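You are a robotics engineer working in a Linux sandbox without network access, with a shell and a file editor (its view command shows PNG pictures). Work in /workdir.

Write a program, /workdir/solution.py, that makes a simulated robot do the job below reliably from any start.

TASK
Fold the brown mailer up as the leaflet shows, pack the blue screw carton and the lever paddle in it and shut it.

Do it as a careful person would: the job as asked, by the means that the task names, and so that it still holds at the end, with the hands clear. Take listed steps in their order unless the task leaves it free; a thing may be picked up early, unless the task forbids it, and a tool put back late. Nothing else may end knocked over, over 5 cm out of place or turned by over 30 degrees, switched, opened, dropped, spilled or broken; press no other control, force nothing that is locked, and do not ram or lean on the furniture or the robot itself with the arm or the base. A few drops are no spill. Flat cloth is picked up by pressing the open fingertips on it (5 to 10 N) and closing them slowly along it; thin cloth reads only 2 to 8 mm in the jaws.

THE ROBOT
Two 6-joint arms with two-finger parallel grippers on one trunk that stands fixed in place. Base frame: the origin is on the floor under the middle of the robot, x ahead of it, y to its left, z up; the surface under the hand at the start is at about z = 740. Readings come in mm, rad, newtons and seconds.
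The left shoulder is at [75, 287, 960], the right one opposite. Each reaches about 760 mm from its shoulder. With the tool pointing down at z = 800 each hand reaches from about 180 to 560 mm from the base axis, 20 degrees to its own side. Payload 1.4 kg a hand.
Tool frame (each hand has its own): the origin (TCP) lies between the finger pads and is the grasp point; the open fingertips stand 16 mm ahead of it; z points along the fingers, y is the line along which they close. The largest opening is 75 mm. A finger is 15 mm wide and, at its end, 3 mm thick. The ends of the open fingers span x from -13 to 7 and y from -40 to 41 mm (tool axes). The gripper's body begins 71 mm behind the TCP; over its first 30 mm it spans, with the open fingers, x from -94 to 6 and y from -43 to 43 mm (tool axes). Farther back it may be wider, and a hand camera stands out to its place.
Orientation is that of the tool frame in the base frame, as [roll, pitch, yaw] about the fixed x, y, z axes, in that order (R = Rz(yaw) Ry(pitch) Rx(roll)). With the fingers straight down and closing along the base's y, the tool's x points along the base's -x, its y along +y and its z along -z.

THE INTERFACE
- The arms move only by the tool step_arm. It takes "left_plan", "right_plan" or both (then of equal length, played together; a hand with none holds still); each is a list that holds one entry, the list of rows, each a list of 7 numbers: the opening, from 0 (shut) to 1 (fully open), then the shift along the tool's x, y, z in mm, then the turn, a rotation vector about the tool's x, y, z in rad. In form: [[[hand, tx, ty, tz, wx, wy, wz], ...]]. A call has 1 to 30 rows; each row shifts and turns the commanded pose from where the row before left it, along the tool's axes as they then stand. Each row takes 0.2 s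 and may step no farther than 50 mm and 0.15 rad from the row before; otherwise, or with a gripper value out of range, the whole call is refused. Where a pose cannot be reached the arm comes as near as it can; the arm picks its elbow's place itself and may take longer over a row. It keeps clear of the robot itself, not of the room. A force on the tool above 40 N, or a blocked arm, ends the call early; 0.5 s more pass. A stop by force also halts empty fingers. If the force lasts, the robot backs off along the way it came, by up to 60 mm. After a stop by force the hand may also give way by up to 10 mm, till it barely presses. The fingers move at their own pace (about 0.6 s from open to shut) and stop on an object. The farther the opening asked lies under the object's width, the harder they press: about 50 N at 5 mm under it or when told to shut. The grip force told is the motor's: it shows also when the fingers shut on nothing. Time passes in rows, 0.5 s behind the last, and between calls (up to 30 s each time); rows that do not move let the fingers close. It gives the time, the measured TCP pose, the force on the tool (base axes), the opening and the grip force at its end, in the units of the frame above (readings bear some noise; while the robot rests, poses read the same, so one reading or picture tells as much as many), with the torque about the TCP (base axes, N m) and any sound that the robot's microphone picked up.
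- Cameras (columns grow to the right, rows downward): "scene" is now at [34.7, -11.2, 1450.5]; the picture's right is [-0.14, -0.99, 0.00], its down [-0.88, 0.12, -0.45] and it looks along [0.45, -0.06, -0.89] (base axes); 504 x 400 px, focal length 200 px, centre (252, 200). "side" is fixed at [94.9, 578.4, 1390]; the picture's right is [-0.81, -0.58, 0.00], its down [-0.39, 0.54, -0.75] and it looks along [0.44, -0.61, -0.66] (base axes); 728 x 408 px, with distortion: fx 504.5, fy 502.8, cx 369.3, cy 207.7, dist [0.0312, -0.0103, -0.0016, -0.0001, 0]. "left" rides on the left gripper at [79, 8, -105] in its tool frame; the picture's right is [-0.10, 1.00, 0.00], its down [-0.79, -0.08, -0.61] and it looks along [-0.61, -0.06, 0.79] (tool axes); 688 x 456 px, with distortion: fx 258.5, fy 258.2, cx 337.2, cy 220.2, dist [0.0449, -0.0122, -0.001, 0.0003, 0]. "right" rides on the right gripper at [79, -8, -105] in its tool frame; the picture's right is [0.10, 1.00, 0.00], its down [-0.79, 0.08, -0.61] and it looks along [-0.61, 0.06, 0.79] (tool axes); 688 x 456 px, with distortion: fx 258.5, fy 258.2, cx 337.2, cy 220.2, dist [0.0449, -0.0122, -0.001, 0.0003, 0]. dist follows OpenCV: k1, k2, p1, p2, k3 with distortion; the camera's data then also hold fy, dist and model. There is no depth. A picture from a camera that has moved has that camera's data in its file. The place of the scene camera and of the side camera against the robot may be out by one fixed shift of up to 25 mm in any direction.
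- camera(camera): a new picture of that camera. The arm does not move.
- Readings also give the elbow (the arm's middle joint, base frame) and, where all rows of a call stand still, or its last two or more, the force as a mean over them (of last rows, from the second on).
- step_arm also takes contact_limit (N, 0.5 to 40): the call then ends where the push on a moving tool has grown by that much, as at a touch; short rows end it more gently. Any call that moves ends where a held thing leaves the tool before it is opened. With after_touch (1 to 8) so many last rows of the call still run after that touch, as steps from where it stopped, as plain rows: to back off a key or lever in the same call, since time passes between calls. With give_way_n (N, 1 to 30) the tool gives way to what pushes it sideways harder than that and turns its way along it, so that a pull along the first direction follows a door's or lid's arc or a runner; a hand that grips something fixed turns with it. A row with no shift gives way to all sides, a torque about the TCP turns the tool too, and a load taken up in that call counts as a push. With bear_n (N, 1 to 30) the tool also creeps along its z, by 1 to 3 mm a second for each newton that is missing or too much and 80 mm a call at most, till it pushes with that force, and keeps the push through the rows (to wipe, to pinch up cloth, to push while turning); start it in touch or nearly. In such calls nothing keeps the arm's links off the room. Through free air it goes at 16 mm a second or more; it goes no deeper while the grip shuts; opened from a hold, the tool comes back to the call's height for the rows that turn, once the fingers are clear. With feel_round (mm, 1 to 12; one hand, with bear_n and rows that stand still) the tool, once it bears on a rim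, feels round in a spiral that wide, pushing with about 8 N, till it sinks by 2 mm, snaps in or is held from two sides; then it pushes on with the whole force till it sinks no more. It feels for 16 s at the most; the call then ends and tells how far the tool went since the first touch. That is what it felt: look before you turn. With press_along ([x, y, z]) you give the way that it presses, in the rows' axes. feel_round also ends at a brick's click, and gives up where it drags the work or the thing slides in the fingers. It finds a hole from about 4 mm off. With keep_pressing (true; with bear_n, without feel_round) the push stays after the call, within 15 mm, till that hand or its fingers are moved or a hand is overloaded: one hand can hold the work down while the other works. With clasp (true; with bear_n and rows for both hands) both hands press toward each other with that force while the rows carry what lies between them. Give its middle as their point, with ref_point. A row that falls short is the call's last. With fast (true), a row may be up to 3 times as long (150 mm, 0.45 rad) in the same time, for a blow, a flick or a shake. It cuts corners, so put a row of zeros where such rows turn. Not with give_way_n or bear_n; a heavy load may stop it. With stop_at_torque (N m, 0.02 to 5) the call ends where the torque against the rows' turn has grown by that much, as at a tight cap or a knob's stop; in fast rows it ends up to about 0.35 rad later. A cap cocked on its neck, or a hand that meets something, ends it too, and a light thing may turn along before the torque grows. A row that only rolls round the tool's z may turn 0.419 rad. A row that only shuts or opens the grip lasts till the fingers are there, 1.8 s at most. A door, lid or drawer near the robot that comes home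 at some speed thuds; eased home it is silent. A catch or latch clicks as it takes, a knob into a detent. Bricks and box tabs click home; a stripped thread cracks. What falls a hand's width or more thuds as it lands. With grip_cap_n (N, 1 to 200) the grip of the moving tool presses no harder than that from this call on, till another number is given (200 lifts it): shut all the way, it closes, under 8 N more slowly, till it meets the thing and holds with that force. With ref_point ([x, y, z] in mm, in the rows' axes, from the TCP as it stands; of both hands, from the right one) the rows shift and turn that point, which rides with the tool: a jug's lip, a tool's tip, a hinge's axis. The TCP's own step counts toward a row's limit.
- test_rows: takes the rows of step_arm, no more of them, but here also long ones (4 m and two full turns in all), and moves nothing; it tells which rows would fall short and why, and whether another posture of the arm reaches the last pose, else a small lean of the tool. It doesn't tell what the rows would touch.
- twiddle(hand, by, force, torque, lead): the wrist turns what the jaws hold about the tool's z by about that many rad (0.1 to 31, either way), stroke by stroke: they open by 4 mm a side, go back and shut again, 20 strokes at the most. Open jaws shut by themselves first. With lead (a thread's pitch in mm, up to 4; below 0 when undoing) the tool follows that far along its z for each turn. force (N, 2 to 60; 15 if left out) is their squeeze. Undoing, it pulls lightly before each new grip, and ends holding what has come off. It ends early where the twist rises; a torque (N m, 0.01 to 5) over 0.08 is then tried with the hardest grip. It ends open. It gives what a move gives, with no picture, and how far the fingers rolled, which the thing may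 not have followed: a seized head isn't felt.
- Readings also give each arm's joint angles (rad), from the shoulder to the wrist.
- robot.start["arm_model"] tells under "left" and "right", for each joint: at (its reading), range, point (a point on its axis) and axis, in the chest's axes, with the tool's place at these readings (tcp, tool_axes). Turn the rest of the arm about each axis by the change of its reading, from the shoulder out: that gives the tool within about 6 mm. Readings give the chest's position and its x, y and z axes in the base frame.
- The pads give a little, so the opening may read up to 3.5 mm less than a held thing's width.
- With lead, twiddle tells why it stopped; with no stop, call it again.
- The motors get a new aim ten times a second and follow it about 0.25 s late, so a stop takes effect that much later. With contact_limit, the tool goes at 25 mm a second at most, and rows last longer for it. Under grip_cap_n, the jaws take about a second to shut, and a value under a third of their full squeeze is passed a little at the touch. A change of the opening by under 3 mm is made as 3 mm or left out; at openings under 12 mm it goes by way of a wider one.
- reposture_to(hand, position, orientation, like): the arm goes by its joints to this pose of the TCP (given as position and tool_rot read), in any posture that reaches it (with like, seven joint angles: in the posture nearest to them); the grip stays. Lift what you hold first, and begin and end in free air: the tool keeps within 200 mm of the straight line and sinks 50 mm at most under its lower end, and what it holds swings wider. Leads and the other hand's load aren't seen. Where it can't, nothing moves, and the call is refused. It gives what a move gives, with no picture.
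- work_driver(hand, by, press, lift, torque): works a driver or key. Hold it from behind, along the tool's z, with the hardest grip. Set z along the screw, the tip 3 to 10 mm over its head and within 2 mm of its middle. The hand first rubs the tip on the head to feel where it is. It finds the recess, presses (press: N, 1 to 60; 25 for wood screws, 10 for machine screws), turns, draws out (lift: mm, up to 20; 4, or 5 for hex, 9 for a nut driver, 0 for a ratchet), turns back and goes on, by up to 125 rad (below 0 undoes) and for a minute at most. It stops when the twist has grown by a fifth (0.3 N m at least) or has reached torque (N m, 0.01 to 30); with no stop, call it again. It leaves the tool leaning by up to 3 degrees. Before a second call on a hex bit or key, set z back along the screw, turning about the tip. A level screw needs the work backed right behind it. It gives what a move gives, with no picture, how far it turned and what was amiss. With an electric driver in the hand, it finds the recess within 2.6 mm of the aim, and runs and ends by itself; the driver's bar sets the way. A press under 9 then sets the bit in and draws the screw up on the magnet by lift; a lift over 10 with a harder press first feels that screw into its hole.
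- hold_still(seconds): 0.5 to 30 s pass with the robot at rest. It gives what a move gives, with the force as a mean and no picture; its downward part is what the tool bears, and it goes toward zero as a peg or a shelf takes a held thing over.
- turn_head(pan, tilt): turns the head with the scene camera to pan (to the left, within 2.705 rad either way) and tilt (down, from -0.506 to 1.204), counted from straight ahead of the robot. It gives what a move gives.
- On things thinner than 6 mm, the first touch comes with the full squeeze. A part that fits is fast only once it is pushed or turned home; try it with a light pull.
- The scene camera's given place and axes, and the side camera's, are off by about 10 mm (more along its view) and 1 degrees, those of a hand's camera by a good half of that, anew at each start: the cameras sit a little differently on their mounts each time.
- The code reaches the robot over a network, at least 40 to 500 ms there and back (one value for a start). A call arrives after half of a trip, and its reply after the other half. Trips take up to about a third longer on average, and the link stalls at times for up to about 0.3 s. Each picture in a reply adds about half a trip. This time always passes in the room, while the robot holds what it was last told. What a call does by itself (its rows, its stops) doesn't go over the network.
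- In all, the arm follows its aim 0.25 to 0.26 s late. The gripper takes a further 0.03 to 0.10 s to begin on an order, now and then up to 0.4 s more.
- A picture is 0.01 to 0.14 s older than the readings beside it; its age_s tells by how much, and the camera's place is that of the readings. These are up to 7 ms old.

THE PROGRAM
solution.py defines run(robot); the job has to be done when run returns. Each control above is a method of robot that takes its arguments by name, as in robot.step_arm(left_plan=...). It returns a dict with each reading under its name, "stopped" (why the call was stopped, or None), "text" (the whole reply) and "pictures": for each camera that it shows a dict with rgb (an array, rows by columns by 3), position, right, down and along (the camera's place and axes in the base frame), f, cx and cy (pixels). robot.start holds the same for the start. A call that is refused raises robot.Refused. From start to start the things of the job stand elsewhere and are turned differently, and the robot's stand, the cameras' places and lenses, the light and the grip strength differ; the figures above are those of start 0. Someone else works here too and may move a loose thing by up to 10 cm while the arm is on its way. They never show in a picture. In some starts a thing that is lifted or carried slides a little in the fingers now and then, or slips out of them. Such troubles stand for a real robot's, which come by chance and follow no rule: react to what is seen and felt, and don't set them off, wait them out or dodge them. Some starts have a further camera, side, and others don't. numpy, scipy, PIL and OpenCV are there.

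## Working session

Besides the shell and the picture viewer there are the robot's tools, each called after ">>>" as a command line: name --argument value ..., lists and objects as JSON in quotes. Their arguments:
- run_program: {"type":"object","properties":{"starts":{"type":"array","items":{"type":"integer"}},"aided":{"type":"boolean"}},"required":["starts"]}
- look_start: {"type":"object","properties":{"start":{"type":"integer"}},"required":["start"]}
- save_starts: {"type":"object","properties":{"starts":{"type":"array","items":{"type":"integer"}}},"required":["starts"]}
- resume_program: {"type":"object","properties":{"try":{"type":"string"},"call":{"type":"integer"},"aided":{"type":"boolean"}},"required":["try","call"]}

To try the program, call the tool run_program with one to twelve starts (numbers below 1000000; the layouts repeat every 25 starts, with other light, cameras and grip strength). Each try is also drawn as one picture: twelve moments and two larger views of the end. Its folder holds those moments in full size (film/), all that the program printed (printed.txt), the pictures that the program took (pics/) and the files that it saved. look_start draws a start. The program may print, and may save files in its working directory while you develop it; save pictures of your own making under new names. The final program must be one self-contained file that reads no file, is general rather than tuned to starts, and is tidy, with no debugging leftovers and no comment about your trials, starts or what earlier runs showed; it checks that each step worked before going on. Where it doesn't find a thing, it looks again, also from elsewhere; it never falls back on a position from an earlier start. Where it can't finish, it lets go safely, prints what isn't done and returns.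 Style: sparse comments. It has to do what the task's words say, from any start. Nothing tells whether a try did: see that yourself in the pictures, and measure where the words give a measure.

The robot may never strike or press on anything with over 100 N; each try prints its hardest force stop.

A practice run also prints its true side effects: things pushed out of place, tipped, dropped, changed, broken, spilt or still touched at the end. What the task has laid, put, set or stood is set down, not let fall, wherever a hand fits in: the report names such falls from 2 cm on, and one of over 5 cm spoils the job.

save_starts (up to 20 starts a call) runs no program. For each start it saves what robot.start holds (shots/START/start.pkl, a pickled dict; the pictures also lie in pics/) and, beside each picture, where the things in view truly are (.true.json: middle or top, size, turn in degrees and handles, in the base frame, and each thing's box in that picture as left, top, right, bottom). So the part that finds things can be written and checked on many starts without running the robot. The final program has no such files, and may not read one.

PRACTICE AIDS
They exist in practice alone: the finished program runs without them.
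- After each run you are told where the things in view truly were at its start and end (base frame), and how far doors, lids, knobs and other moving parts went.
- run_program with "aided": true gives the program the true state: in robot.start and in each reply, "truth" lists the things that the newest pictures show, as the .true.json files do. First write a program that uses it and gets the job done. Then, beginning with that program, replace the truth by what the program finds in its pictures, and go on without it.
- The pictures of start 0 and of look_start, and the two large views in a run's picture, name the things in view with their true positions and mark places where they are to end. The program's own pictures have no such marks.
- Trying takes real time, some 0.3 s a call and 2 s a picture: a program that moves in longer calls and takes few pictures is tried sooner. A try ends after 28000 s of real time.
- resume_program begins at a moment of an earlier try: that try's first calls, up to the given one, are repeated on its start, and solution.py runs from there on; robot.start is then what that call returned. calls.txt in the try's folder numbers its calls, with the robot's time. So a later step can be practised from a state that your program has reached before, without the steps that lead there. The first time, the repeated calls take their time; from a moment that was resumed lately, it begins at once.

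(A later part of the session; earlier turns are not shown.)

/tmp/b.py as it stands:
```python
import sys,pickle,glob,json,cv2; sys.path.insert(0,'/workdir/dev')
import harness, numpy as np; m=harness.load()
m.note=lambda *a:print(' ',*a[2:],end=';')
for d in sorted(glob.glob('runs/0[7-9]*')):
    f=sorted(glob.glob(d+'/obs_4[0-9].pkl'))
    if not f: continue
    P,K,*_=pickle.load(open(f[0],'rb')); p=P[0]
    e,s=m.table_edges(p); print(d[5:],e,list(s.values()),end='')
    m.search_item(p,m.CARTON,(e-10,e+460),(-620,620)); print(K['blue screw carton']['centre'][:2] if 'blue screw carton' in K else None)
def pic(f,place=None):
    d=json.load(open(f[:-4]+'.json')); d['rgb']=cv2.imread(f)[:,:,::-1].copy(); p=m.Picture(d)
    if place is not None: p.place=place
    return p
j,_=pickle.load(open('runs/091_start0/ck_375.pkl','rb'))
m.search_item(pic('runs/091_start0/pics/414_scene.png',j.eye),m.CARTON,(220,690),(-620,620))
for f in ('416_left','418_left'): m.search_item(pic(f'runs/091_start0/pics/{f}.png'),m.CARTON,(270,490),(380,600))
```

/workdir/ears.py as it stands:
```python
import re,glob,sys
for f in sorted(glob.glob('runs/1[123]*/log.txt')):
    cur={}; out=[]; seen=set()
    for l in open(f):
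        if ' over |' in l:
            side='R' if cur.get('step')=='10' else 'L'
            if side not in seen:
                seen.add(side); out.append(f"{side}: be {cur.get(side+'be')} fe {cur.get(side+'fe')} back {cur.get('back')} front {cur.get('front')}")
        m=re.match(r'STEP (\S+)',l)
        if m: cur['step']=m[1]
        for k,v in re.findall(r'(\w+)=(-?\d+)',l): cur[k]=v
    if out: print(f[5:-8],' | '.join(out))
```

>>> run_program --starts '[156,157,158,159,160,161,162,163,164,165,166,167]' --aided true

```text
start 156: the program ran to its end; ended at 975 s after 504 calls; force stops 1, the hardest at 40 N; side effects: none; picture: runs/140_start156/film.png
truly, at the start (base frame, mm): brown mailer middle [440.0, 163.0, 741.0], turned 141.0 degrees; blue screw carton middle [615.0, 385.0, 750.0], turned 148.0 degrees; brown mailer inside top [437.0, 160.0, 743.0], turned 141.0 degrees; lever paddle middle [486.0, -238.0, 748.0], turned 71.0 degrees; brown mailer right inner wall middle [287.0, 288.0, 741.0], turned to -0.0 degrees (shut 90.0, open 0.0); brown mailer right wall top middle [315.0, 266.0, 741.0], turned to -0.0 degrees (shut 90.0, open 0.0); brown mailer right front ear middle [406.0, 304.0, 741.0], turned to -0.0 degrees (shut 90.0, open 0.0); brown mailer right outer wall middle [342.0, 243.0, 741.0], turned to -0.0 degrees (shut 90.0, open 0.0); brown mailer tuck flap middle [275.0, -38.0, 741.0], turned to -0.0 degrees (shut 90.0, open 0.0); brown mailer left lid wing middle [410.0, -41.0, 741.0], turned to 0.0 degrees (shut 90.0, open 0.0); brown mailer right back ear middle [295.0, 168.0, 741.0], turned to -0.0 degrees (shut 90.0, open 0.0)
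truly, at the end (base frame, mm): brown mailer middle [485.0, -14.0, 741.0], turned -85.0 degrees; blue screw carton middle [482.0, 16.0, 753.0], turned -175.0 degrees; brown mailer inside top [489.0, -14.0, 743.0], turned -85.0 degrees; lever paddle middle [492.0, -50.0, 751.0], turned 6.0 degrees; brown mailer right front ear middle [460.0, -106.0, 773.0], turned to 89.5 degrees (shut 90.0, open 0.0); brown mailer right wall top middle [492.0, -104.0, 807.0], turned to 89.4 degrees (shut 90.0, open 0.0)
truly, parts that move: brown mailer right inner wall turns from 90 (shut) to 0 (open) degrees: -0 at the start, -0.1 to 110.7 on the way, 90 at the end; brown mailer right wall top turns from 90 (shut) to 0 (open) degrees: -0 at the start, -0.1 to 90.7 on the way, 89.4 at the end; brown mailer right front ear turns from 90 (shut) to 0 (open) degrees: -0 at the start, -69.3 to 153.2 on the way, 89.5 at the end; brown mailer right outer wall turns from 90 (shut) to 0 (open) degrees: -0 at the start, -0.4 to 90.4 on the way, 89.6 at the end; brown mailer tuck flap turns from 90 (shut) to 0 (open) degrees: -0 at the start, -0 to 120.8 on the way, 88.1 at the end; brown mailer left lid wing turns from 90 (shut) to 0 (open) degrees: 0 at the start, -1.2 to 172 on the way, 103.2 at the end; brown mailer right back ear turns from 90 (shut) to 0 (open) degrees: -0 at the start, -32.2 to 168.3 on the way, 89.5 at the end; brown mailer front wall turns from 90 (shut) to 0 (open) degrees: 0 at the start, 0 to 158.4 on the way, 89.3 at the end

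start 157: the program ran to its end; ended at 848 s after 483 calls; force stops 1, the hardest at 40 N; side effects: none; picture: runs/140_start157/film.png
truly, at the start (base frame, mm): brown mailer middle [423.0, -167.0, 741.0], turned -25.0 degrees; blue screw carton middle [339.0, 257.0, 750.0], turned 139.0 degrees; brown mailer inside top [425.0, -163.0, 743.0], turned -25.0 degrees; lever paddle middle [400.0, -535.0, 748.0], turned 35.0 degrees; brown mailer front wall middle [386.0, -247.0, 741.0], turned to 0.0 degrees (shut 90.0, open 0.0); brown mailer left front ear middle [282.0, -198.0, 741.0], turned to -0.0 degrees (shut 90.0, open 0.0); brown mailer left outer wall middle [309.0, -114.0, 741.0], turned to -0.0 degrees (shut 90.0, open 0.0); brown mailer right front ear middle [491.0, -295.0, 741.0], turned to -0.0 degrees (shut 90.0, open 0.0); brown mailer left wall top middle [276.0, -99.0, 741.0], turned to -0.0 degrees (shut 90.0, open 0.0); brown mailer left inner wall middle [244.0, -84.0, 741.0], turned to -0.0 degrees (shut 90.0, open 0.0); brown mailer right outer wall middle [538.0, -220.0, 741.0], turned to -0.0 degrees (shut 90.0, open 0.0); brown mailer left back ear middle [355.0, -39.0, 741.0], turned to 0.0 degrees (shut 90.0, open 0.0); brown mailer back wall middle [461.0, -86.0, 741.0], turned to -0.0 degrees (shut 90.0, open 0.0); brown mailer right wall top middle [570.0, -235.0, 741.0], turned to 0.0 degrees (shut 90.0, open 0.0); brown mailer right inner wall middle [602.0, -249.0, 741.0], turned to 0.0 degrees (shut 90.0, open 0.0); brown mailer right back ear middle [564.0, -135.0, 741.0], turned to 0.0 degrees (shut 90.0, open 0.0)
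truly, at the end (base frame, mm): brown mailer middle [490.0, -14.0, 741.0], turned -86.0 degrees; blue screw carton middle [491.0, 15.0, 753.0], turned -179.0 degrees; brown mailer inside top [494.0, -14.0, 743.0], turned -86.0 degrees; lever paddle middle [490.0, -50.0, 751.0], turned 1.0 degrees; brown mailer right front ear middle [465.0, -106.0, 773.0], turned to 89.5 degrees (shut 90.0, open 0.0); brown mailer right wall top middle [496.0, -104.0, 807.0], turned to 88.7 degrees (shut 90.0, open 0.0)
truly, parts that move: brown mailer front wall turns from 90 (shut) to 0 (open) degrees: 0 at the start, 0 to 158.3 on the way, 89.3 at the end; brown mailer left front ear turns from 90 (shut) to 0 (open) degrees: -0 at the start, -68.9 to 158.5 on the way, 89.5 at the end; brown mailer left outer wall turns from 90 (shut) to 0 (open) degrees: -0 at the start, -0.2 to 90.6 on the way, 89.6 at the end; brown mailer right front ear turns from 90 (shut) to 0 (open) degrees: -0 at the start, -62.8 to 156.6 on the way, 89.5 at the end; brown mailer left wall top turns from 90 (shut) to 0 (open) degrees: -0 at the start, -2 to 89.1 on the way, 88.8 at the end; brown mailer left inner wall turns from 90 (shut) to 0 (open) degrees: -0 at the start, -0 to 120.4 on the way, 90.5 at the end; brown mailer right outer wall turns from 90 (shut) to 0 (open) degrees: -0 at the start, -0.1 to 90.4 on the way, 89.6 at the end; brown mailer left back ear turns from 90 (shut) to 0 (open) degrees: 0 at the start, -28.5 to 170.5 on the way, 89.5 at the end
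Trouble while trying to pack the screw carton: the jaws missed the screw carton

start 158: the program ran to its end; ended at 942 s after 545 calls; force stops 2, the hardest at 40 N; side effects: none; picture: runs/140_start158/film.png
truly, at the start (base frame, mm): brown mailer middle [426.0, -13.0, 741.0], turned -79.0 degrees; blue screw carton middle [332.0, 430.0, 750.0], turned -137.0 degrees; brown mailer inside top [430.0, -12.0, 743.0], turned -79.0 degrees; lever paddle middle [528.0, -310.0, 748.0], turned -148.0 degrees; brown mailer right front ear middle [362.0, -143.0, 741.0], turned to -0.0 degrees (shut 90.0, open 0.0); brown mailer front wall middle [339.0, -30.0, 741.0], turned to 0.0 degrees (shut 90.0, open 0.0); brown mailer right outer wall middle [450.0, -137.0, 741.0], turned to -0.0 degrees (shut 90.0, open 0.0); brown mailer left front ear middle [318.0, 83.0, 741.0], turned to -0.0 degrees (shut 90.0, open 0.0); brown mailer right wall top middle [456.0, -172.0, 741.0], turned to 0.0 degrees (shut 90.0, open 0.0); brown mailer right inner wall middle [463.0, -207.0, 741.0], turned to 0.0 degrees (shut 90.0, open 0.0); brown mailer left outer wall middle [402.0, 111.0, 741.0], turned to -0.0 degrees (shut 90.0, open 0.0); brown mailer right back ear middle [534.0, -109.0, 741.0], turned to 0.0 degrees (shut 90.0, open 0.0); brown mailer back wall middle [513.0, 4.0, 741.0], turned to -0.0 degrees (shut 90.0, open 0.0); brown mailer left wall top middle [395.0, 146.0, 741.0], turned to 0.0 degrees (shut 90.0, open 0.0); brown mailer left inner wall middle [388.0, 181.0, 741.0], turned to 0.0 degrees (shut 90.0, open 0.0); brown mailer left back ear middle [490.0, 117.0, 741.0], turned to 0.0 degrees (shut 90.0, open 0.0)
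truly, at the end (base frame, mm): brown mailer middle [493.0, -14.0, 741.0], turned -86.0 degrees; blue screw carton middle [499.0, 23.0, 753.0], turned -178.0 degrees; brown mailer inside top [497.0, -13.0, 743.0], turned -86.0 degrees; lever paddle middle [497.0, -50.0, 751.0], turned -174.0 degrees; brown mailer right front ear middle [469.0, -106.0, 773.0], turned to 89.5 degrees (shut 90.0, open 0.0); brown mailer right wall top middle [500.0, -104.0, 807.0], turned to 82.1 degrees (shut 90.0, open 0.0); brown mailer right outer wall middle [501.0, -107.0, 774.0], turned to 89.6 degrees (shut 90.0, open 0.0)
truly, parts that move: brown mailer right front ear turns from 90 (shut) to 0 (open) degrees: -0 at the start, -63.3 to 147.7 on the way, 89.5 at the end; brown mailer front wall turns from 90 (shut) to 0 (open) degrees: 0 at the start, 0 to 158.6 on the way, 89.3 at the end; brown mailer right outer wall turns from 90 (shut) to 0 (open) degrees: -0 at the start, -0.1 to 90.4 on the way, 89.6 at the end; brown mailer left front ear turns from 90 (shut) to 0 (open) degrees: -0 at the start, -70 to 154.6 on the way, 89.5 at the end; brown mailer right wall top turns from 90 (shut) to 0 (open) degrees: 0 at the start, -0.2 to 83.8 on the way, 82.1 at the end; brown mailer right inner wall turns from 90 (shut) to 0 (open) degrees: 0 at the start, 0 to 115.5 on the way, 97.2 at the end; brown mailer left outer wall turns from 90 (shut) to 0 (open) degrees: -0 at the start, -0.3 to 90.5 on the way, 89.6 at the end; brown mailer right back ear turns from 90 (shut) to 0 (open) degrees: 0 at the start, -27.9 to 172 on the way, 89.5 at the end
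Trouble while trying to pack the screw carton: the hand has lost its load

start 159: the program ran to its end; ended at 1093 s after 492 calls; force stops 0; side effects: none; picture: runs/140_start159/film.png
truly, at the start (base frame, mm): brown mailer middle [405.0, -69.0, 741.0], turned 178.0 degrees; blue screw carton middle [424.0, 200.0, 750.0], turned -14.0 degrees; brown mailer inside top [405.0, -73.0, 743.0], turned 178.0 degrees; lever paddle middle [269.0, -423.0, 748.0], turned -164.0 degrees; brown mailer right lid wing middle [293.0, -242.0, 741.0], turned to 0.0 degrees (shut 90.0, open 0.0); brown mailer tuck flap middle [396.0, -329.0, 741.0], turned to -0.0 degrees (shut 90.0, open 0.0); brown mailer lid middle [399.0, -245.0, 741.0], turned to -0.0 degrees (shut 90.0, open 0.0); brown mailer right front ear middle [293.0, 23.0, 741.0], turned to -0.0 degrees (shut 90.0, open 0.0); brown mailer right back ear middle [287.0, -153.0, 741.0], turned to 0.0 degrees (shut 90.0, open 0.0); brown mailer back wall middle [402.0, -158.0, 741.0], turned to -0.0 degrees (shut 90.0, open 0.0); brown mailer right outer wall middle [279.0, -65.0, 741.0], turned to -0.0 degrees (shut 90.0, open 0.0); brown mailer right wall top middle [243.0, -63.0, 741.0], turned to -0.0 degrees (shut 90.0, open 0.0); brown mailer right inner wall middle [208.0, -62.0, 741.0], turned to -0.0 degrees (shut 90.0, open 0.0); brown mailer front wall middle [408.0, 20.0, 741.0], turned to 0.0 degrees (shut 90.0, open 0.0); brown mailer left lid wing middle [505.0, -249.0, 741.0], turned to 0.0 degrees (shut 90.0, open 0.0); brown mailer left back ear middle [517.0, -160.0, 741.0], turned to 0.0 degrees (shut 90.0, open 0.0)
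truly, at the end (base frame, mm): brown mailer middle [502.0, -10.0, 741.0], turned -83.0 degrees; blue screw carton middle [495.0, 25.0, 753.0], turned 7.0 degrees; lever paddle middle [511.0, -46.0, 751.0], turned -173.0 degrees; brown mailer right front ear middle [481.0, -103.0, 773.0], turned to 89.5 degrees (shut 90.0, open 0.0)
truly, parts that move: brown mailer right lid wing turns from 90 (shut) to 0 (open) degrees: 0 at the start, -1 to 172 on the way, 103.1 at the end; brown mailer tuck flap turns from 90 (shut) to 0 (open) degrees: -0 at the start, -0 to 127.4 on the way, 88.1 at the end; brown mailer lid turns from 90 (shut) to 0 (open) degrees: -0 at the start, -41.1 to 91.5 on the way, 91.5 at the end; brown mailer right front ear turns from 90 (shut) to 0 (open) degrees: -0 at the start, -69.3 to 152.3 on the way, 89.5 at the end; brown mailer right back ear turns from 90 (shut) to 0 (open) degrees: 0 at the start, -27.9 to 165.3 on the way, 89.5 at the end; brown mailer back wall turns from 90 (shut) to 0 (open) degrees: -0 at the start, -0.1 to 147.1 on the way, 90.9 at the end; brown mailer right outer wall turns from 90 (shut) to 0 (open) degrees: -0 at the start, -0.1 to 90.4 on the way, 89.6 at the end; brown mailer right wall top turns from 90 (shut) to 0 (open) degrees: -0 at the start, -0 to 90.4 on the way, 88 at the end
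Trouble while trying to turn the mailer sideways: the jaws missed the front wall

start 160: the program ran to its end; ended at 879 s after 505 calls; force stops 0; side effects: none; picture: runs/140_start160/film.png
truly, at the start (base frame, mm): brown mailer middle [544.0, -71.0, 741.0], turned 136.0 degrees; blue screw carton middle [516.0, 201.0, 750.0], turned 173.0 degrees; brown mailer inside top [541.0, -74.0, 743.0], turned 136.0 degrees; lever paddle middle [454.0, -538.0, 748.0], turned -157.0 degrees; brown mailer tuck flap middle [363.0, -258.0, 741.0], turned to -0.0 degrees (shut 90.0, open 0.0); brown mailer lid middle [421.0, -198.0, 741.0], turned to -0.0 degrees (shut 90.0, open 0.0); brown mailer right lid wing middle [345.0, -124.0, 741.0], turned to 0.0 degrees (shut 90.0, open 0.0); brown mailer left lid wing middle [497.0, -272.0, 741.0], turned to 0.0 degrees (shut 90.0, open 0.0); brown mailer back wall middle [482.0, -135.0, 741.0], turned to -0.0 degrees (shut 90.0, open 0.0); brown mailer right back ear middle [400.0, -54.0, 741.0], turned to 0.0 degrees (shut 90.0, open 0.0); brown mailer left back ear middle [566.0, -214.0, 741.0], turned to 0.0 degrees (shut 90.0, open 0.0); brown mailer right outer wall middle [454.0, 17.0, 741.0], turned to -0.0 degrees (shut 90.0, open 0.0); brown mailer right wall top middle [428.0, 42.0, 741.0], turned to 0.0 degrees (shut 90.0, open 0.0); brown mailer right inner wall middle [402.0, 66.0, 741.0], turned to 0.0 degrees (shut 90.0, open 0.0); brown mailer left outer wall middle [634.0, -159.0, 741.0], turned to -0.0 degrees (shut 90.0, open 0.0); brown mailer left wall top middle [660.0, -184.0, 741.0], turned to 0.0 degrees (shut 90.0, open 0.0)
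truly, at the end (base frame, mm): brown mailer middle [481.0, -3.0, 741.0], turned -82.0 degrees; blue screw carton middle [475.0, 30.0, 753.0], turned -171.0 degrees; brown mailer inside top [485.0, -3.0, 743.0], turned -82.0 degrees; lever paddle middle [490.0, -41.0, 751.0], turned -172.0 degrees; brown mailer left wall top middle [469.0, 86.0, 807.0], turned to 87.6 degrees (shut 90.0, open 0.0); brown mailer right front ear middle [462.0, -97.0, 773.0], turned to 89.5 degrees (shut 90.0, open 0.0); brown mailer right wall top middle [493.0, -93.0, 807.0], turned to 88.4 degrees (shut 90.0, open 0.0)
truly, parts that move: brown mailer tuck flap turns from 90 (shut) to 0 (open) degrees: -0 at the start, -0 to 123.1 on the way, 88.1 at the end; brown mailer lid turns from 90 (shut) to 0 (open) degrees: -0 at the start, -42 to 91.5 on the way, 91.5 at the end; brown mailer right lid wing turns from 90 (shut) to 0 (open) degrees: 0 at the start, -0.5 to 172 on the way, 103.1 at the end; brown mailer left lid wing turns from 90 (shut) to 0 (open) degrees: 0 at the start, -1.2 to 172 on the way, 103.2 at the end; brown mailer back wall turns from 90 (shut) to 0 (open) degrees: -0 at the start, -0 to 146.9 on the way, 90.9 at the end; brown mailer right back ear turns from 90 (shut) to 0 (open) degrees: 0 at the start, -27.9 to 167 on the way, 89.5 at the end; brown mailer left back ear turns from 90 (shut) to 0 (open) degrees: 0 at the start, -27.9 to 172 on the way, 89.5 at the end; brown mailer right outer wall turns from 90 (shut) to 0 (open) degrees: -0 at the start, -0.6 to 90.4 on the way, 89.6 at the end

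start 161: the program ran to its end; ended at 832 s after 473 calls; force stops 0; side effects: none; picture: runs/140_start161/film.png
truly, at the start (base frame, mm): brown mailer middle [441.0, 53.0, 741.0], turned -54.0 degrees; blue screw carton middle [494.0, 451.0, 750.0], turned -24.0 degrees; brown mailer inside top [445.0, 55.0, 743.0], turned -54.0 degrees; lever paddle middle [436.0, -191.0, 748.0], turned -34.0 degrees; brown mailer left inner wall middle [325.0, 211.0, 741.0], turned to -0.0 degrees (shut 90.0, open 0.0); brown mailer left wall top middle [345.0, 183.0, 741.0], turned to -0.0 degrees (shut 90.0, open 0.0); brown mailer left outer wall middle [367.0, 154.0, 741.0], turned to -0.0 degrees (shut 90.0, open 0.0); brown mailer left back ear middle [444.0, 197.0, 741.0], turned to 0.0 degrees (shut 90.0, open 0.0); brown mailer left front ear middle [303.0, 93.0, 741.0], turned to -0.0 degrees (shut 90.0, open 0.0); brown mailer left lid wing middle [521.0, 243.0, 741.0], turned to 0.0 degrees (shut 90.0, open 0.0); brown mailer front wall middle [370.0, 0.0, 741.0], turned to 0.0 degrees (shut 90.0, open 0.0); brown mailer back wall middle [513.0, 105.0, 741.0], turned to -0.0 degrees (shut 90.0, open 0.0); brown mailer right front ear middle [439.0, -92.0, 741.0], turned to -0.0 degrees (shut 90.0, open 0.0); brown mailer lid middle [584.0, 157.0, 741.0], turned to -0.0 degrees (shut 90.0, open 0.0); brown mailer right outer wall middle [516.0, -49.0, 741.0], turned to -0.0 degrees (shut 90.0, open 0.0); brown mailer tuck flap middle [651.0, 207.0, 741.0], turned to -0.0 degrees (shut 90.0, open 0.0)
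truly, at the end (base frame, mm): brown mailer middle [478.0, -4.0, 741.0], turned -86.0 degrees; blue screw carton middle [477.0, 27.0, 753.0], turned 3.0 degrees; brown mailer inside top [482.0, -4.0, 743.0], turned -86.0 degrees; lever paddle middle [482.0, -44.0, 751.0], turned -2.0 degrees; brown mailer right front ear middle [453.0, -96.0, 773.0], turned to 89.5 degrees (shut 90.0, open 0.0); brown mailer right wall top middle [484.0, -94.0, 807.0], turned to 84.1 degrees (shut 90.0, open 0.0); brown mailer left wall top middle [472.0, 86.0, 807.0], turned to 89.3 degrees (shut 90.0, open 0.0)
truly, parts that move: brown mailer left inner wall turns from 90 (shut) to 0 (open) degrees: -0 at the start, -0.3 to 110.6 on the way, 90.1 at the end; brown mailer left wall top turns from 90 (shut) to 0 (open) degrees: -0 at the start, -0.3 to 99.2 on the way, 89.3 at the end; brown mailer left outer wall turns from 90 (shut) to 0 (open) degrees: -0 at the start, -0.1 to 90.5 on the way, 89.6 at the end; brown mailer left back ear turns from 90 (shut) to 0 (open) degrees: 0 at the start, -27.9 to 172 on the way, 89.5 at the end; brown mailer left front ear turns from 90 (shut) to 0 (open) degrees: -0 at the start, -67.8 to 154 on the way, 89.5 at the end; brown mailer left lid wing turns from 90 (shut) to 0 (open) degrees: 0 at the start, -0.6 to 172 on the way, 103.2 at the end; brown mailer front wall turns from 90 (shut) to 0 (open) degrees: 0 at the start, 0 to 158 on the way, 89.3 at the end; brown mailer back wall turns from 90 (shut) to 0 (open) degrees: -0 at the start, -0 to 146.9 on the way, 90.9 at the end

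start 162: the program ran to its end; ended at 993 s after 496 calls; force stops 1, the hardest at 40 N; side effects: none; picture: runs/140_start162/film.png
truly, at the start (base frame, mm): brown mailer middle [435.0, 82.0, 741.0], turned -103.0 degrees; blue screw carton middle [395.0, 345.0, 750.0], turned -47.0 degrees; brown mailer inside top [439.0, 81.0, 743.0], turned -103.0 degrees; lever paddle middle [666.0, -159.0, 748.0], turned -92.0 degrees; brown mailer left inner wall middle [480.0, 274.0, 741.0], turned to 0.0 degrees (shut 90.0, open 0.0); brown mailer left front ear middle [376.0, 214.0, 741.0], turned to -0.0 degrees (shut 90.0, open 0.0); brown mailer left wall top middle [472.0, 239.0, 741.0], turned to 0.0 degrees (shut 90.0, open 0.0); brown mailer right inner wall middle [389.0, -110.0, 741.0], turned to 0.0 degrees (shut 90.0, open 0.0); brown mailer left outer wall middle [464.0, 204.0, 741.0], turned to -0.0 degrees (shut 90.0, open 0.0)
truly, at the end (base frame, mm): brown mailer middle [490.0, -24.0, 741.0], turned -85.0 degrees; blue screw carton middle [484.0, 11.0, 753.0], turned 3.0 degrees; brown mailer inside top [494.0, -23.0, 743.0], turned -85.0 degrees; lever paddle middle [498.0, -60.0, 751.0], turned -175.0 degrees; brown mailer right front ear middle [466.0, -116.0, 773.0], turned to 89.5 degrees (shut 90.0, open 0.0); brown mailer right wall top middle [498.0, -114.0, 807.0], turned to 89.0 degrees (shut 90.0, open 0.0); brown mailer right outer wall middle [498.0, -117.0, 774.0], turned to 89.6 degrees (shut 90.0, open 0.0)
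truly, parts that move: brown mailer left inner wall turns from 90 (shut) to 0 (open) degrees: 0 at the start, -0.2 to 108.5 on the way, 94.9 at the end; brown mailer left front ear turns from 90 (shut) to 0 (open) degrees: -0 at the start, -62.4 to 155.4 on the way, 89.5 at the end; brown mailer left wall top turns from 90 (shut) to 0 (open) degrees: 0 at the start, -0.5 to 84.5 on the way, 84.4 at the end; brown mailer right inner wall turns from 90 (shut) to 0 (open) degrees: 0 at the start, 0 to 114.2 on the way, 90.3 at the end; brown mailer left outer wall turns from 90 (shut) to 0 (open) degrees: -0 at the start, -0.3 to 90.7 on the way, 89.6 at the end; brown mailer front wall turns from 90 (shut) to 0 (open) degrees: 0 at the start, 0 to 158 on the way, 89.3 at the end; brown mailer left back ear turns from 90 (shut) to 0 (open) degrees: 0 at the start, -32.1 to 172 on the way, 89.5 at the end; brown mailer back wall turns from 90 (shut) to 0 (open) degrees: -0 at the start, -0 to 148.1 on the way, 90.9 at the end

start 163: the program ran to its end; ended at 928 s after 542 calls; force stops 0; side effects: none; picture: runs/140_start163/film.png
truly, at the start (base frame, mm): brown mailer middle [447.0, -45.0, 741.0], turned -145.0 degrees; blue screw carton middle [396.0, 209.0, 750.0], turned 31.0 degrees; brown mailer inside top [449.0, -48.0, 743.0], turned -145.0 degrees; lever paddle middle [280.0, -260.0, 748.0], turned -26.0 degrees; brown mailer right front ear middle [302.0, -40.0, 741.0], turned to -0.0 degrees (shut 90.0, open 0.0); brown mailer right inner wall middle [286.0, -159.0, 741.0], turned to 0.0 degrees (shut 90.0, open 0.0); brown mailer right wall top middle [314.0, -139.0, 741.0], turned to 0.0 degrees (shut 90.0, open 0.0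); brown mailer front wall middle [395.0, 27.0, 741.0], turned to 0.0 degrees (shut 90.0, open 0.0); brown mailer right outer wall middle [344.0, -118.0, 741.0], turned to -0.0 degrees (shut 90.0, open 0.0); brown mailer right back ear middle [403.0, -183.0, 741.0], turned to 0.0 degrees (shut 90.0, open 0.0); brown mailer left front ear middle [490.0, 93.0, 741.0], turned to -0.0 degrees (shut 90.0, open 0.0); brown mailer right lid wing middle [462.0, -251.0, 741.0], turned to 0.0 degrees (shut 90.0, open 0.0); brown mailer back wall middle [498.0, -118.0, 741.0], turned to -0.0 degrees (shut 90.0, open 0.0); brown mailer left outer wall middle [549.0, 28.0, 741.0], turned to -0.0 degrees (shut 90.0, open 0.0); brown mailer lid middle [548.0, -189.0, 741.0], turned to 0.0 degrees (shut 90.0, open 0.0); brown mailer left wall top middle [579.0, 48.0, 741.0], turned to 0.0 degrees (shut 90.0, open 0.0)
truly, at the end (base frame, mm): brown mailer middle [478.0, -11.0, 741.0], turned -87.0 degrees; blue screw carton middle [475.0, 24.0, 753.0], turned 2.0 degrees; brown mailer inside top [482.0, -11.0, 743.0], turned -87.0 degrees; lever paddle middle [479.0, -48.0, 751.0], turned 2.0 degrees; brown mailer right front ear middle [451.0, -102.0, 773.0], turned to 89.5 degrees (shut 90.0, open 0.0); brown mailer right wall top middle [482.0, -101.0, 807.0], turned to 88.6 degrees (shut 90.0, open 0.0)
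truly, parts that move: brown mailer right front ear turns from 90 (shut) to 0 (open) degrees: -0 at the start, -65.6 to 156.1 on the way, 89.5 at the end; brown mailer right inner wall turns from 90 (shut) to 0 (open) degrees: 0 at the start, -0.6 to 115 on the way, 90.7 at the end; brown mailer right wall top turns from 90 (shut) to 0 (open) degrees: 0 at the start, -0.1 to 90.7 on the way, 88.6 at the end; brown mailer front wall turns from 90 (shut) to 0 (open) degrees: 0 at the start, 0 to 157.3 on the way, 89.3 at the end; brown mailer right outer wall turns from 90 (shut) to 0 (open) degrees: -0 at the start, -0.1 to 90.4 on the way, 89.6 at the end; brown mailer right back ear turns from 90 (shut) to 0 (open) degrees: 0 at the start, -28.2 to 161.4 on the way, 89.5 at the end; brown mailer left front ear turns from 90 (shut) to 0 (open) degrees: -0 at the start, -59.3 to 153.5 on the way, 89.5 at the end; brown mailer right lid wing turns from 90 (shut) to 0 (open) degrees: 0 at the start, -0.4 to 172 on the way, 103.1 at the end

start 164: the program ran to its end; ended at 945 s after 484 calls; force stops 1, the hardest at 40 N; side effects: none; picture: runs/140_start164/film.png
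truly, at the start (base frame, mm): brown mailer middle [422.0, 19.0, 741.0], turned -109.0 degrees; blue screw carton middle [329.0, 334.0, 750.0], turned 147.0 degrees; brown mailer inside top [425.0, 18.0, 743.0], turned -109.0 degrees; lever paddle middle [480.0, -321.0, 748.0], turned 10.0 degrees; brown mailer right front ear middle [301.0, -60.0, 741.0], turned to -0.0 degrees (shut 90.0, open 0.0); brown mailer right wall top middle [368.0, -133.0, 741.0], turned to 0.0 degrees (shut 90.0, open 0.0); brown mailer right outer wall middle [380.0, -100.0, 741.0], turned to -0.0 degrees (shut 90.0, open 0.0); brown mailer right inner wall middle [356.0, -167.0, 741.0], turned to 0.0 degrees (shut 90.0, open 0.0); brown mailer front wall middle [338.0, 49.0, 741.0], turned to 0.0 degrees (shut 90.0, open 0.0); brown mailer right back ear middle [466.0, -118.0, 741.0], turned to 0.0 degrees (shut 90.0, open 0.0); brown mailer left front ear middle [377.0, 157.0, 741.0], turned to -0.0 degrees (shut 90.0, open 0.0); brown mailer back wall middle [506.0, -10.0, 741.0], turned to -0.0 degrees (shut 90.0, open 0.0); brown mailer left outer wall middle [464.0, 138.0, 741.0], turned to -0.0 degrees (shut 90.0, open 0.0); brown mailer left wall top middle [476.0, 172.0, 741.0], turned to 0.0 degrees (shut 90.0, open 0.0); brown mailer right lid wing middle [553.0, -140.0, 741.0], turned to 0.0 degrees (shut 90.0, open 0.0); brown mailer left inner wall middle [487.0, 205.0, 741.0], turned to 0.0 degrees (shut 90.0, open 0.0)
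truly, at the end (base frame, mm): brown mailer middle [479.0, -21.0, 741.0], turned -86.0 degrees; blue screw carton middle [476.0, 10.0, 753.0], turned -175.0 degrees; brown mailer inside top [483.0, -21.0, 743.0], turned -86.0 degrees; lever paddle middle [490.0, -56.0, 751.0], turned 4.0 degrees; brown mailer right front ear middle [453.0, -113.0, 773.0], turned to 89.5 degrees (shut 90.0, open 0.0); brown mailer right wall top middle [485.0, -111.0, 807.0], turned to 88.1 degrees (shut 90.0, open 0.0); brown mailer right outer wall middle [485.0, -114.0, 774.0], turned to 89.6 degrees (shut 90.0, open 0.0)
truly, parts that move: brown mailer right front ear turns from 90 (shut) to 0 (open) degrees: -0 at the start, -65.8 to 154 on the way, 89.5 at the end; brown mailer right wall top turns from 90 (shut) to 0 (open) degrees: 0 at the start, -0.4 to 90.3 on the way, 88.1 at the end; brown mailer right outer wall turns from 90 (shut) to 0 (open) degrees: -0 at the start, -0.1 to 90.4 on the way, 89.6 at the end; brown mailer right inner wall turns from 90 (shut) to 0 (open) degrees: 0 at the start, 0 to 116.1 on the way, 91.3 at the end; brown mailer front wall turns from 90 (shut) to 0 (open) degrees: 0 at the start, 0 to 157.3 on the way, 89.3 at the end; brown mailer right back ear turns from 90 (shut) to 0 (open) degrees: 0 at the start, -28.2 to 165.4 on the way, 89.5 at the end; brown mailer left front ear turns from 90 (shut) to 0 (open) degrees: -0 at the start, -59.6 to 153.8 on the way, 89.5 at the end; brown mailer back wall turns from 90 (shut) to 0 (open) degrees: -0 at the start, -0 to 147.2 on the way, 90.9 at the end

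start 165: the program ran to its end; ended at 875 s after 507 calls; force stops 2, the hardest at 40 N; side effects: none; picture: runs/140_start165/film.png
truly, at the start (base frame, mm): brown mailer middle [395.0, 48.0, 741.0], turned -56.0 degrees; blue screw carton middle [311.0, 351.0, 750.0], turned -17.0 degrees; brown mailer inside top [398.0, 50.0, 743.0], turned -56.0 degrees; lever paddle middle [519.0, -405.0, 748.0], turned 100.0 degrees; brown mailer left outer wall middle [323.0, 152.0, 741.0], turned to -0.0 degrees (shut 90.0, open 0.0); brown mailer left back ear middle [402.0, 193.0, 741.0], turned to 0.0 degrees (shut 90.0, open 0.0); brown mailer left wall top middle [303.0, 182.0, 741.0], turned to 0.0 degrees (shut 90.0, open 0.0); brown mailer left inner wall middle [283.0, 211.0, 741.0], turned to 0.0 degrees (shut 90.0, open 0.0); brown mailer left front ear middle [257.0, 93.0, 741.0], turned to -0.0 degrees (shut 90.0, open 0.0); brown mailer back wall middle [468.0, 99.0, 741.0], turned to -0.0 degrees (shut 90.0, open 0.0); brown mailer left lid wing middle [480.0, 235.0, 741.0], turned to 0.0 degrees (shut 90.0, open 0.0); brown mailer front wall middle [321.0, -2.0, 741.0], turned to 0.0 degrees (shut 90.0, open 0.0); brown mailer lid middle [540.0, 148.0, 741.0], turned to -0.0 degrees (shut 90.0, open 0.0); brown mailer right back ear middle [532.0, 3.0, 741.0], turned to 0.0 degrees (shut 90.0, open 0.0); brown mailer right outer wall middle [466.0, -56.0, 741.0], turned to -0.0 degrees (shut 90.0, open 0.0); brown mailer tuck flap middle [609.0, 195.0, 741.0], turned to -0.0 degrees (shut 90.0, open 0.0)
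truly, at the end (base frame, mm): brown mailer middle [462.0, -13.0, 741.0], turned -85.0 degrees; blue screw carton middle [458.0, 26.0, 753.0], turned 5.0 degrees; brown mailer inside top [466.0, -12.0, 743.0], turned -85.0 degrees; lever paddle middle [466.0, -48.0, 751.0], turned -178.0 degrees; brown mailer right wall top middle [469.0, -103.0, 807.0], turned to 88.6 degrees (shut 90.0, open 0.0); brown mailer right outer wall middle [470.0, -106.0, 774.0], turned to 89.6 degrees (shut 90.0, open 0.0)
truly, parts that move: brown mailer left outer wall turns from 90 (shut) to 0 (open) degrees: -0 at the start, -0.4 to 90.6 on the way, 89.6 at the end; brown mailer left back ear turns from 90 (shut) to 0 (open) degrees: 0 at the start, -30.2 to 171.4 on the way, 89.5 at the end; brown mailer left wall top turns from 90 (shut) to 0 (open) degrees: 0 at the start, -0.1 to 99.2 on the way, 89.7 at the end; brown mailer left inner wall turns from 90 (shut) to 0 (open) degrees: 0 at the start, -0.2 to 110.7 on the way, 89.6 at the end; brown mailer left front ear turns from 90 (shut) to 0 (open) degrees: -0 at the start, -66.3 to 154.1 on the way, 89.5 at the end; brown mailer back wall turns from 90 (shut) to 0 (open) degrees: -0 at the start, -0.7 to 147.7 on the way, 90.9 at the end; brown mailer left lid wing turns from 90 (shut) to 0 (open) degrees: 0 at the start, -1.8 to 172 on the way, 103.2 at the end; brown mailer front wall turns from 90 (shut) to 0 (open) degrees: 0 at the start, 0 to 157.5 on the way, 89.3 at the end

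start 166: the program ran to its end; ended at 915 s after 493 calls; force stops 0; side effects: none; picture: runs/140_start166/film.png
truly, at the start (base frame, mm): brown mailer middle [402.0, -59.0, 741.0], turned -64.0 degrees; blue screw carton middle [438.0, 294.0, 750.0], turned 100.0 degrees; brown mailer inside top [406.0, -57.0, 743.0], turned -64.0 degrees; lever paddle middle [338.0, -378.0, 748.0], turned 148.0 degrees; brown mailer front wall middle [323.0, -98.0, 741.0], turned to 0.0 degrees (shut 90.0, open 0.0); brown mailer right front ear middle [375.0, -201.0, 741.0], turned to -0.0 degrees (shut 90.0, open 0.0); brown mailer left front ear middle [273.0, 5.0, 741.0], turned to -0.0 degrees (shut 90.0, open 0.0); brown mailer right outer wall middle [458.0, -172.0, 741.0], turned to -0.0 degrees (shut 90.0, open 0.0); brown mailer right wall top middle [474.0, -204.0, 741.0], turned to 0.0 degrees (shut 90.0, open 0.0); brown mailer right inner wall middle [490.0, -235.0, 741.0], turned to 0.0 degrees (shut 90.0, open 0.0); brown mailer left outer wall middle [346.0, 54.0, 741.0], turned to -0.0 degrees (shut 90.0, open 0.0); brown mailer back wall middle [482.0, -19.0, 741.0], turned to -0.0 degrees (shut 90.0, open 0.0); brown mailer right back ear middle [532.0, -123.0, 741.0], turned to 0.0 degrees (shut 90.0, open 0.0); brown mailer left wall top middle [330.0, 86.0, 741.0], turned to 0.0 degrees (shut 90.0, open 0.0); brown mailer left inner wall middle [315.0, 118.0, 741.0], turned to 0.0 degrees (shut 90.0, open 0.0); brown mailer left back ear middle [430.0, 83.0, 741.0], turned to 0.0 degrees (shut 90.0, open 0.0)
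truly, at the end (base frame, mm): brown mailer middle [469.0, -9.0, 741.0], turned -85.0 degrees; blue screw carton middle [467.0, 25.0, 753.0], turned -175.0 degrees; brown mailer inside top [473.0, -9.0, 743.0], turned -85.0 degrees; lever paddle middle [480.0, -47.0, 751.0], turned -174.0 degrees; brown mailer left wall top middle [461.0, 81.0, 807.0], turned to 88.7 degrees (shut 90.0, open 0.0); brown mailer right front ear middle [445.0, -101.0, 773.0], turned to 89.5 degrees (shut 90.0, open 0.0); brown mailer right wall top middle [476.0, -99.0, 807.0], turned to 88.0 degrees (shut 90.0, open 0.0); brown mailer left front ear middle [429.0, 78.0, 773.0], turned to 89.5 degrees (shut 90.0, open 0.0)
truly, parts that move: brown mailer front wall turns from 90 (shut) to 0 (open) degrees: 0 at the start, -0.1 to 159.2 on the way, 89.3 at the end; brown mailer right front ear turns from 90 (shut) to 0 (open) degrees: -0 at the start, -65.5 to 156.8 on the way, 89.5 at the end; brown mailer left front ear turns from 90 (shut) to 0 (open) degrees: -0 at the start, -71.9 to 151.8 on the way, 89.5 at the end; brown mailer right outer wall turns from 90 (shut) to 0 (open) degrees: -0 at the start, -0.1 to 90.4 on the way, 89.6 at the end; brown mailer right wall top turns from 90 (shut) to 0 (open) degrees: 0 at the start, 0 to 90.7 on the way, 88 at the end; brown mailer right inner wall turns from 90 (shut) to 0 (open) degrees: 0 at the start, 0 to 114.8 on the way, 91.4 at the end; brown mailer left outer wall turns from 90 (shut) to 0 (open) degrees: -0 at the start, -0.5 to 90.7 on the way, 89.6 at the end; brown mailer back wall turns from 90 (shut) to 0 (open) degrees: -0 at the start, -0 to 147.3 on the way, 90.9 at the end

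start 167: the program ran to its end; ended at 963 s after 510 calls; force stops 1, the hardest at 40 N; side effects: none; picture: runs/140_start167/film.png
truly, at the start (base frame, mm): brown mailer middle [357.0, -41.0, 741.0], turned -51.0 degrees; blue screw carton middle [348.0, 232.0, 750.0], turned 166.0 degrees; brown mailer inside top [360.0, -39.0, 743.0], turned -51.0 degrees; lever paddle middle [270.0, -320.0, 748.0], turned 40.0 degrees; brown mailer left back ear middle [352.0, 103.0, 741.0], turned to 0.0 degrees (shut 90.0, open 0.0); brown mailer left wall top middle [254.0, 85.0, 741.0], turned to 0.0 degrees (shut 90.0, open 0.0); brown mailer left outer wall middle [277.0, 57.0, 741.0], turned to -0.0 degrees (shut 90.0, open 0.0); brown mailer left inner wall middle [232.0, 112.0, 741.0], turned to 0.0 degrees (shut 90.0, open 0.0); brown mailer left lid wing middle [427.0, 153.0, 741.0], turned to 0.0 degrees (shut 90.0, open 0.0); brown mailer front wall middle [288.0, -97.0, 741.0], turned to 0.0 degrees (shut 90.0, open 0.0); brown mailer back wall middle [426.0, 15.0, 741.0], turned to -0.0 degrees (shut 90.0, open 0.0); brown mailer right front ear middle [361.0, -186.0, 741.0], turned to -0.0 degrees (shut 90.0, open 0.0); brown mailer left front ear middle [216.0, -7.0, 741.0], turned to -0.0 degrees (shut 90.0, open 0.0); brown mailer lid middle [494.0, 70.0, 741.0], turned to -0.0 degrees (shut 90.0, open 0.0); brown mailer right outer wall middle [436.0, -139.0, 741.0], turned to -0.0 degrees (shut 90.0, open 0.0); brown mailer right wall top middle [459.0, -167.0, 741.0], turned to 0.0 degrees (shut 90.0, open 0.0)
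truly, at the end (base frame, mm): brown mailer middle [466.0, 11.0, 741.0], turned -85.0 degrees; blue screw carton middle [464.0, 45.0, 753.0], turned -175.0 degrees; brown mailer inside top [470.0, 11.0, 743.0], turned -85.0 degrees; lever paddle middle [475.0, -26.0, 751.0], turned 6.0 degrees; brown mailer left wall top middle [458.0, 101.0, 807.0], turned to 89.3 degrees (shut 90.0, open 0.0); brown mailer left front ear middle [426.0, 98.0, 773.0], turned to 89.5 degrees (shut 90.0, open 0.0); brown mailer left outer wall middle [458.0, 104.0, 774.0], turned to 89.6 degrees (shut 90.0, open 0.0); brown mailer left inner wall middle [458.0, 97.0, 775.0], turned to 90.0 degrees (shut 90.0, open 0.0)
truly, parts that move: brown mailer left back ear turns from 90 (shut) to 0 (open) degrees: 0 at the start, -30.3 to 172 on the way, 89.5 at the end; brown mailer left wall top turns from 90 (shut) to 0 (open) degrees: 0 at the start, -0.1 to 99.2 on the way, 89.3 at the end; brown mailer left outer wall turns from 90 (shut) to 0 (open) degrees: -0 at the start, -0.7 to 90.5 on the way, 89.6 at the end; brown mailer left inner wall turns from 90 (shut) to 0 (open) degrees: 0 at the start, 0 to 110.7 on the way, 90 at the end; brown mailer left lid wing turns from 90 (shut) to 0 (open) degrees: 0 at the start, -0.6 to 172 on the way, 103.2 at the end; brown mailer front wall turns from 90 (shut) to 0 (open) degrees: 0 at the start, 0 to 157.7 on the way, 89.3 at the end; brown mailer back wall turns from 90 (shut) to 0 (open) degrees: -0 at the start, -0 to 147.7 on the way, 90.9 at the end; brown mailer right front ear turns from 90 (shut) to 0 (open) degrees: -0 at the start, -60.6 to 153.4 on the way, 89.5 at the end
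```

```bash
cd /workdir; python b.py 12 | cut -c1-330; python ears.py | grep ^140; grep -h "STOPPED" runs/140*/log.txt | grep -v "left the tool" | cut -c1-190
```

```text
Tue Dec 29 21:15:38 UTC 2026
140_start157 [2@129 42] [3@149 48] [4@173 20] [5@218 81 -20] [6@257 91 81] [7@286 87 78] [8@352 89 84 66 82] [9@418 86 84 63 78] [10@525 90 90 90] [11@620 89 90 90 89 F1] 
  FAILED pack the screw carton the jaws missed the screw carton
 [12@678 x2] [13@713] [14@806 172 103 71 42] [15@848 92 88 103 103]
140_start161 [2@138 37] [3@161 48] [4@185 29] [5@230 81 -21] [6@268 91 81] [7@297 88 78] [8@369 89 82 68 88] [9@440 87 83 65 88] [10@545 85 94 90] [11@633 89 90 90 84] [12@663] [13@694] [14@788 172 103 65 43] [15@832 92 88 103 103]
140_start165 [2@179 40 x2 F2] [3@202 49] [4@226 29] [5@272 81 -22] [6@310 90 81] [7@338 88 79] [8@409 89 85 68 86] [9@482 86 82 66 85] [10@588 90 90 90] [11@674 90 90 90 89] [12@705] [13@740] [14@833 172 103 67 43] [15@874 92 88 103 103]
140_start166 [2@168 30] [3@192 49] [4@219 29] [5@266 82 -22] [6@308 92 82] [7@338 88 79] [8@412 91 81 63 86] [9@494 81 83 63 88] [10@618 90 90 90] [11@703 89 90 90 88] [12@737] [13@771] [14@871 172 103 59 44] [15@915 92 88 103 103]
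140_start160 [2@156 46] [3@179 47] [4@204 28] [5@250 81 -21] [6@289 91 81] [7@318 87 77] [8@389 90 81 63 84] [9@460 87 82 64 85] [10@568 90 90 90] [11@675 88 92 90 89] [12@710] [13@740] [14@838 172 103 67 43] [15@879 92 88 103 103]
140_start164 [2@196 45] [3@218 47] [4@246 27] [5@295 82 -20] [6@338 92 82] [7@369 88 79] [8@445 88 82 67 86] [9@522 87 83 66 88] [10@651 89 90 90 F1] [11@734 84 95 90 88] [12@766] [13@800] [14@902 172 103 68 42] [15@945 92 88 103 103]
140_start163 [2@159 44] [3@179 47] [4@202 29] [5@248 82 -20] [6@287 91 82] [7@315 87 78] [8@386 90 81 65 83] [9@458 84 83 66 86] [10@595 90 90 90] [11@735 90 90 90 89] [12@766] [13@797] [14@885 172 103 68 42] [15@928 92 88 103 103]
140_start167 [2@174 42] [3@197 49] [4@224 28] [5@272 82 -22] [6@314 91 82] [7@344 88 79] [8@430 90 82 69 80 F1] [9@507 88 82 66 82] [10@621 90 90 90] [11@744 89 90 90 89] [12@781] [13@815] [14@918 172 103 61 43] [15@962 92 88 103 103]
140_start162 [2@236 41 F1] [3@259 48] [4@286 29] [5@336 83 -21] [6@378 90 83] [7@409 89 79] [8@481 90 84 70 82] [9@558 88 82 63 85] [10@677 90 90 90] [11@764 84 95 90 89] [12@799] [13@834] [14@945 172 103 68 42] [15@993 92 88 103 103]
140_start158 [2@165 42 F1] [3@190 47] [4@217 28] [5@263 81 -21] [6@302 91 81] [7@331 86 78] [8@411 88 84 67 81 F1] [9@483 90 80 66 81] [10@624 83 96 90] [11@713 89 91 90 82] 
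  FAILED pack the screw carton the hand has lost its load
 [12@774 x2] [13@808] [14@902 172 103 69 43] [15@942 92 88 103 103]
140_start156 [2@157 44] [3@181 50] [4@208 30] [5@258 83 -21] [6@301 92 83] [7@353 89 79 x2] [8@425 91 83 68 86] [9@508 89 82 64 85 F1] [10@625 90 89 90] [11@752 89 91 90 90] [12@786] [13@822] [14@927 172 103 66 42] [15@975 92 88 103 103]
140_start159 [2@208 27] 
  FAILED turn the mailer sideways the jaws missed the front wall
 [3@263 48 x2] [4@298 29] [5@353 83 -21] [6@400 93 83] [7@433 85 79] [8@518 91 83 68 85] [9@597 88 83 64 82] [10@739 89 90 90] [11@835 90 90 90 88] [12@873] [13@915] [14@1040 172 103 72 42] [15@1093 92 88 103 103]
  [ 223 STOPPED stopped in row 5 (left hand): the force on the tool passed its limit a forces before [-0.7, -0.4, 21.3] [-8.2, 0.5, 1.8] after [0.2, 0.0, 1.6] [7.0, 2.1, 0.0] ]
  [ 314 STOPPED stopped in row 2 (left hand): the force on the tool passed its limit a forces before [-6.1, 1.0, 26.6] [0.4, 1.2, 16.1] after [-1.3, 3.2, 5.5] [1.9, -1.0, -2.3] ]
  [ 97 STOPPED stopped in row 4 (left hand): the force on the tool passed its limit a forces before [-8.7, -0.3, 27.7] [-1.3, -0.7, 2.3] after [3.9, -2.0, 1.1] [0.6, -0.8, -0.2] ]
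  [ 205 STOPPED stopped in row 5 (right hand): the force on the tool passed its limit  forces before [-5.8, -0.2, 2.0] [1.7, 0.9, 19.9] after [6.2, -2.3, 0.4] [0.9, 0.1, 1.9] ]
  [ 118 STOPPED stopped in row 4 (right hand): the force on the tool passed its limit  forces before [-0.4, -0.7, 0.0] [-6.5, -0.4, 27.1] after [0.2, 0.5, 0.2] [2.3, 2.5, 4.5] ]
  [ 308 STOPPED stopped in row 2 (right hand): the force on the tool passed its limit  forces before [4.4, -2.2, -3.1] [-6.6, -2.2, 27.1] after [0.2, 0.5, 0.0] [-0.1, 0.5, -1.7] ]
  [ 79 STOPPED stopped in row 6 (left hand): the force on the tool passed its limit a forces before [-6.3, -1.7, 26.4] [-2.7, 1.2, -0.2] after [0.5, -0.3, 0.7] [-0.7, -0.5, -0.6] ]
  [ 104 STOPPED stopped in row 2 (left hand): the force on the tool passed its limit a forces before [-9.1, -1.9, 26.4] [-0.2, 0.2, 0.0] after [3.7, -0.5, 2.5] [-0.8, -0.2, 0.4] ]
  [ 199 STOPPED stopped in row 5 (right hand): the force on the tool passed its limit  forces before [-5.8, 0.1, 1.0] [1.0, 0.3, 21.3] after [6.4, -3.0, -1.3] [2.6, 1.5, 0.4] ]
```

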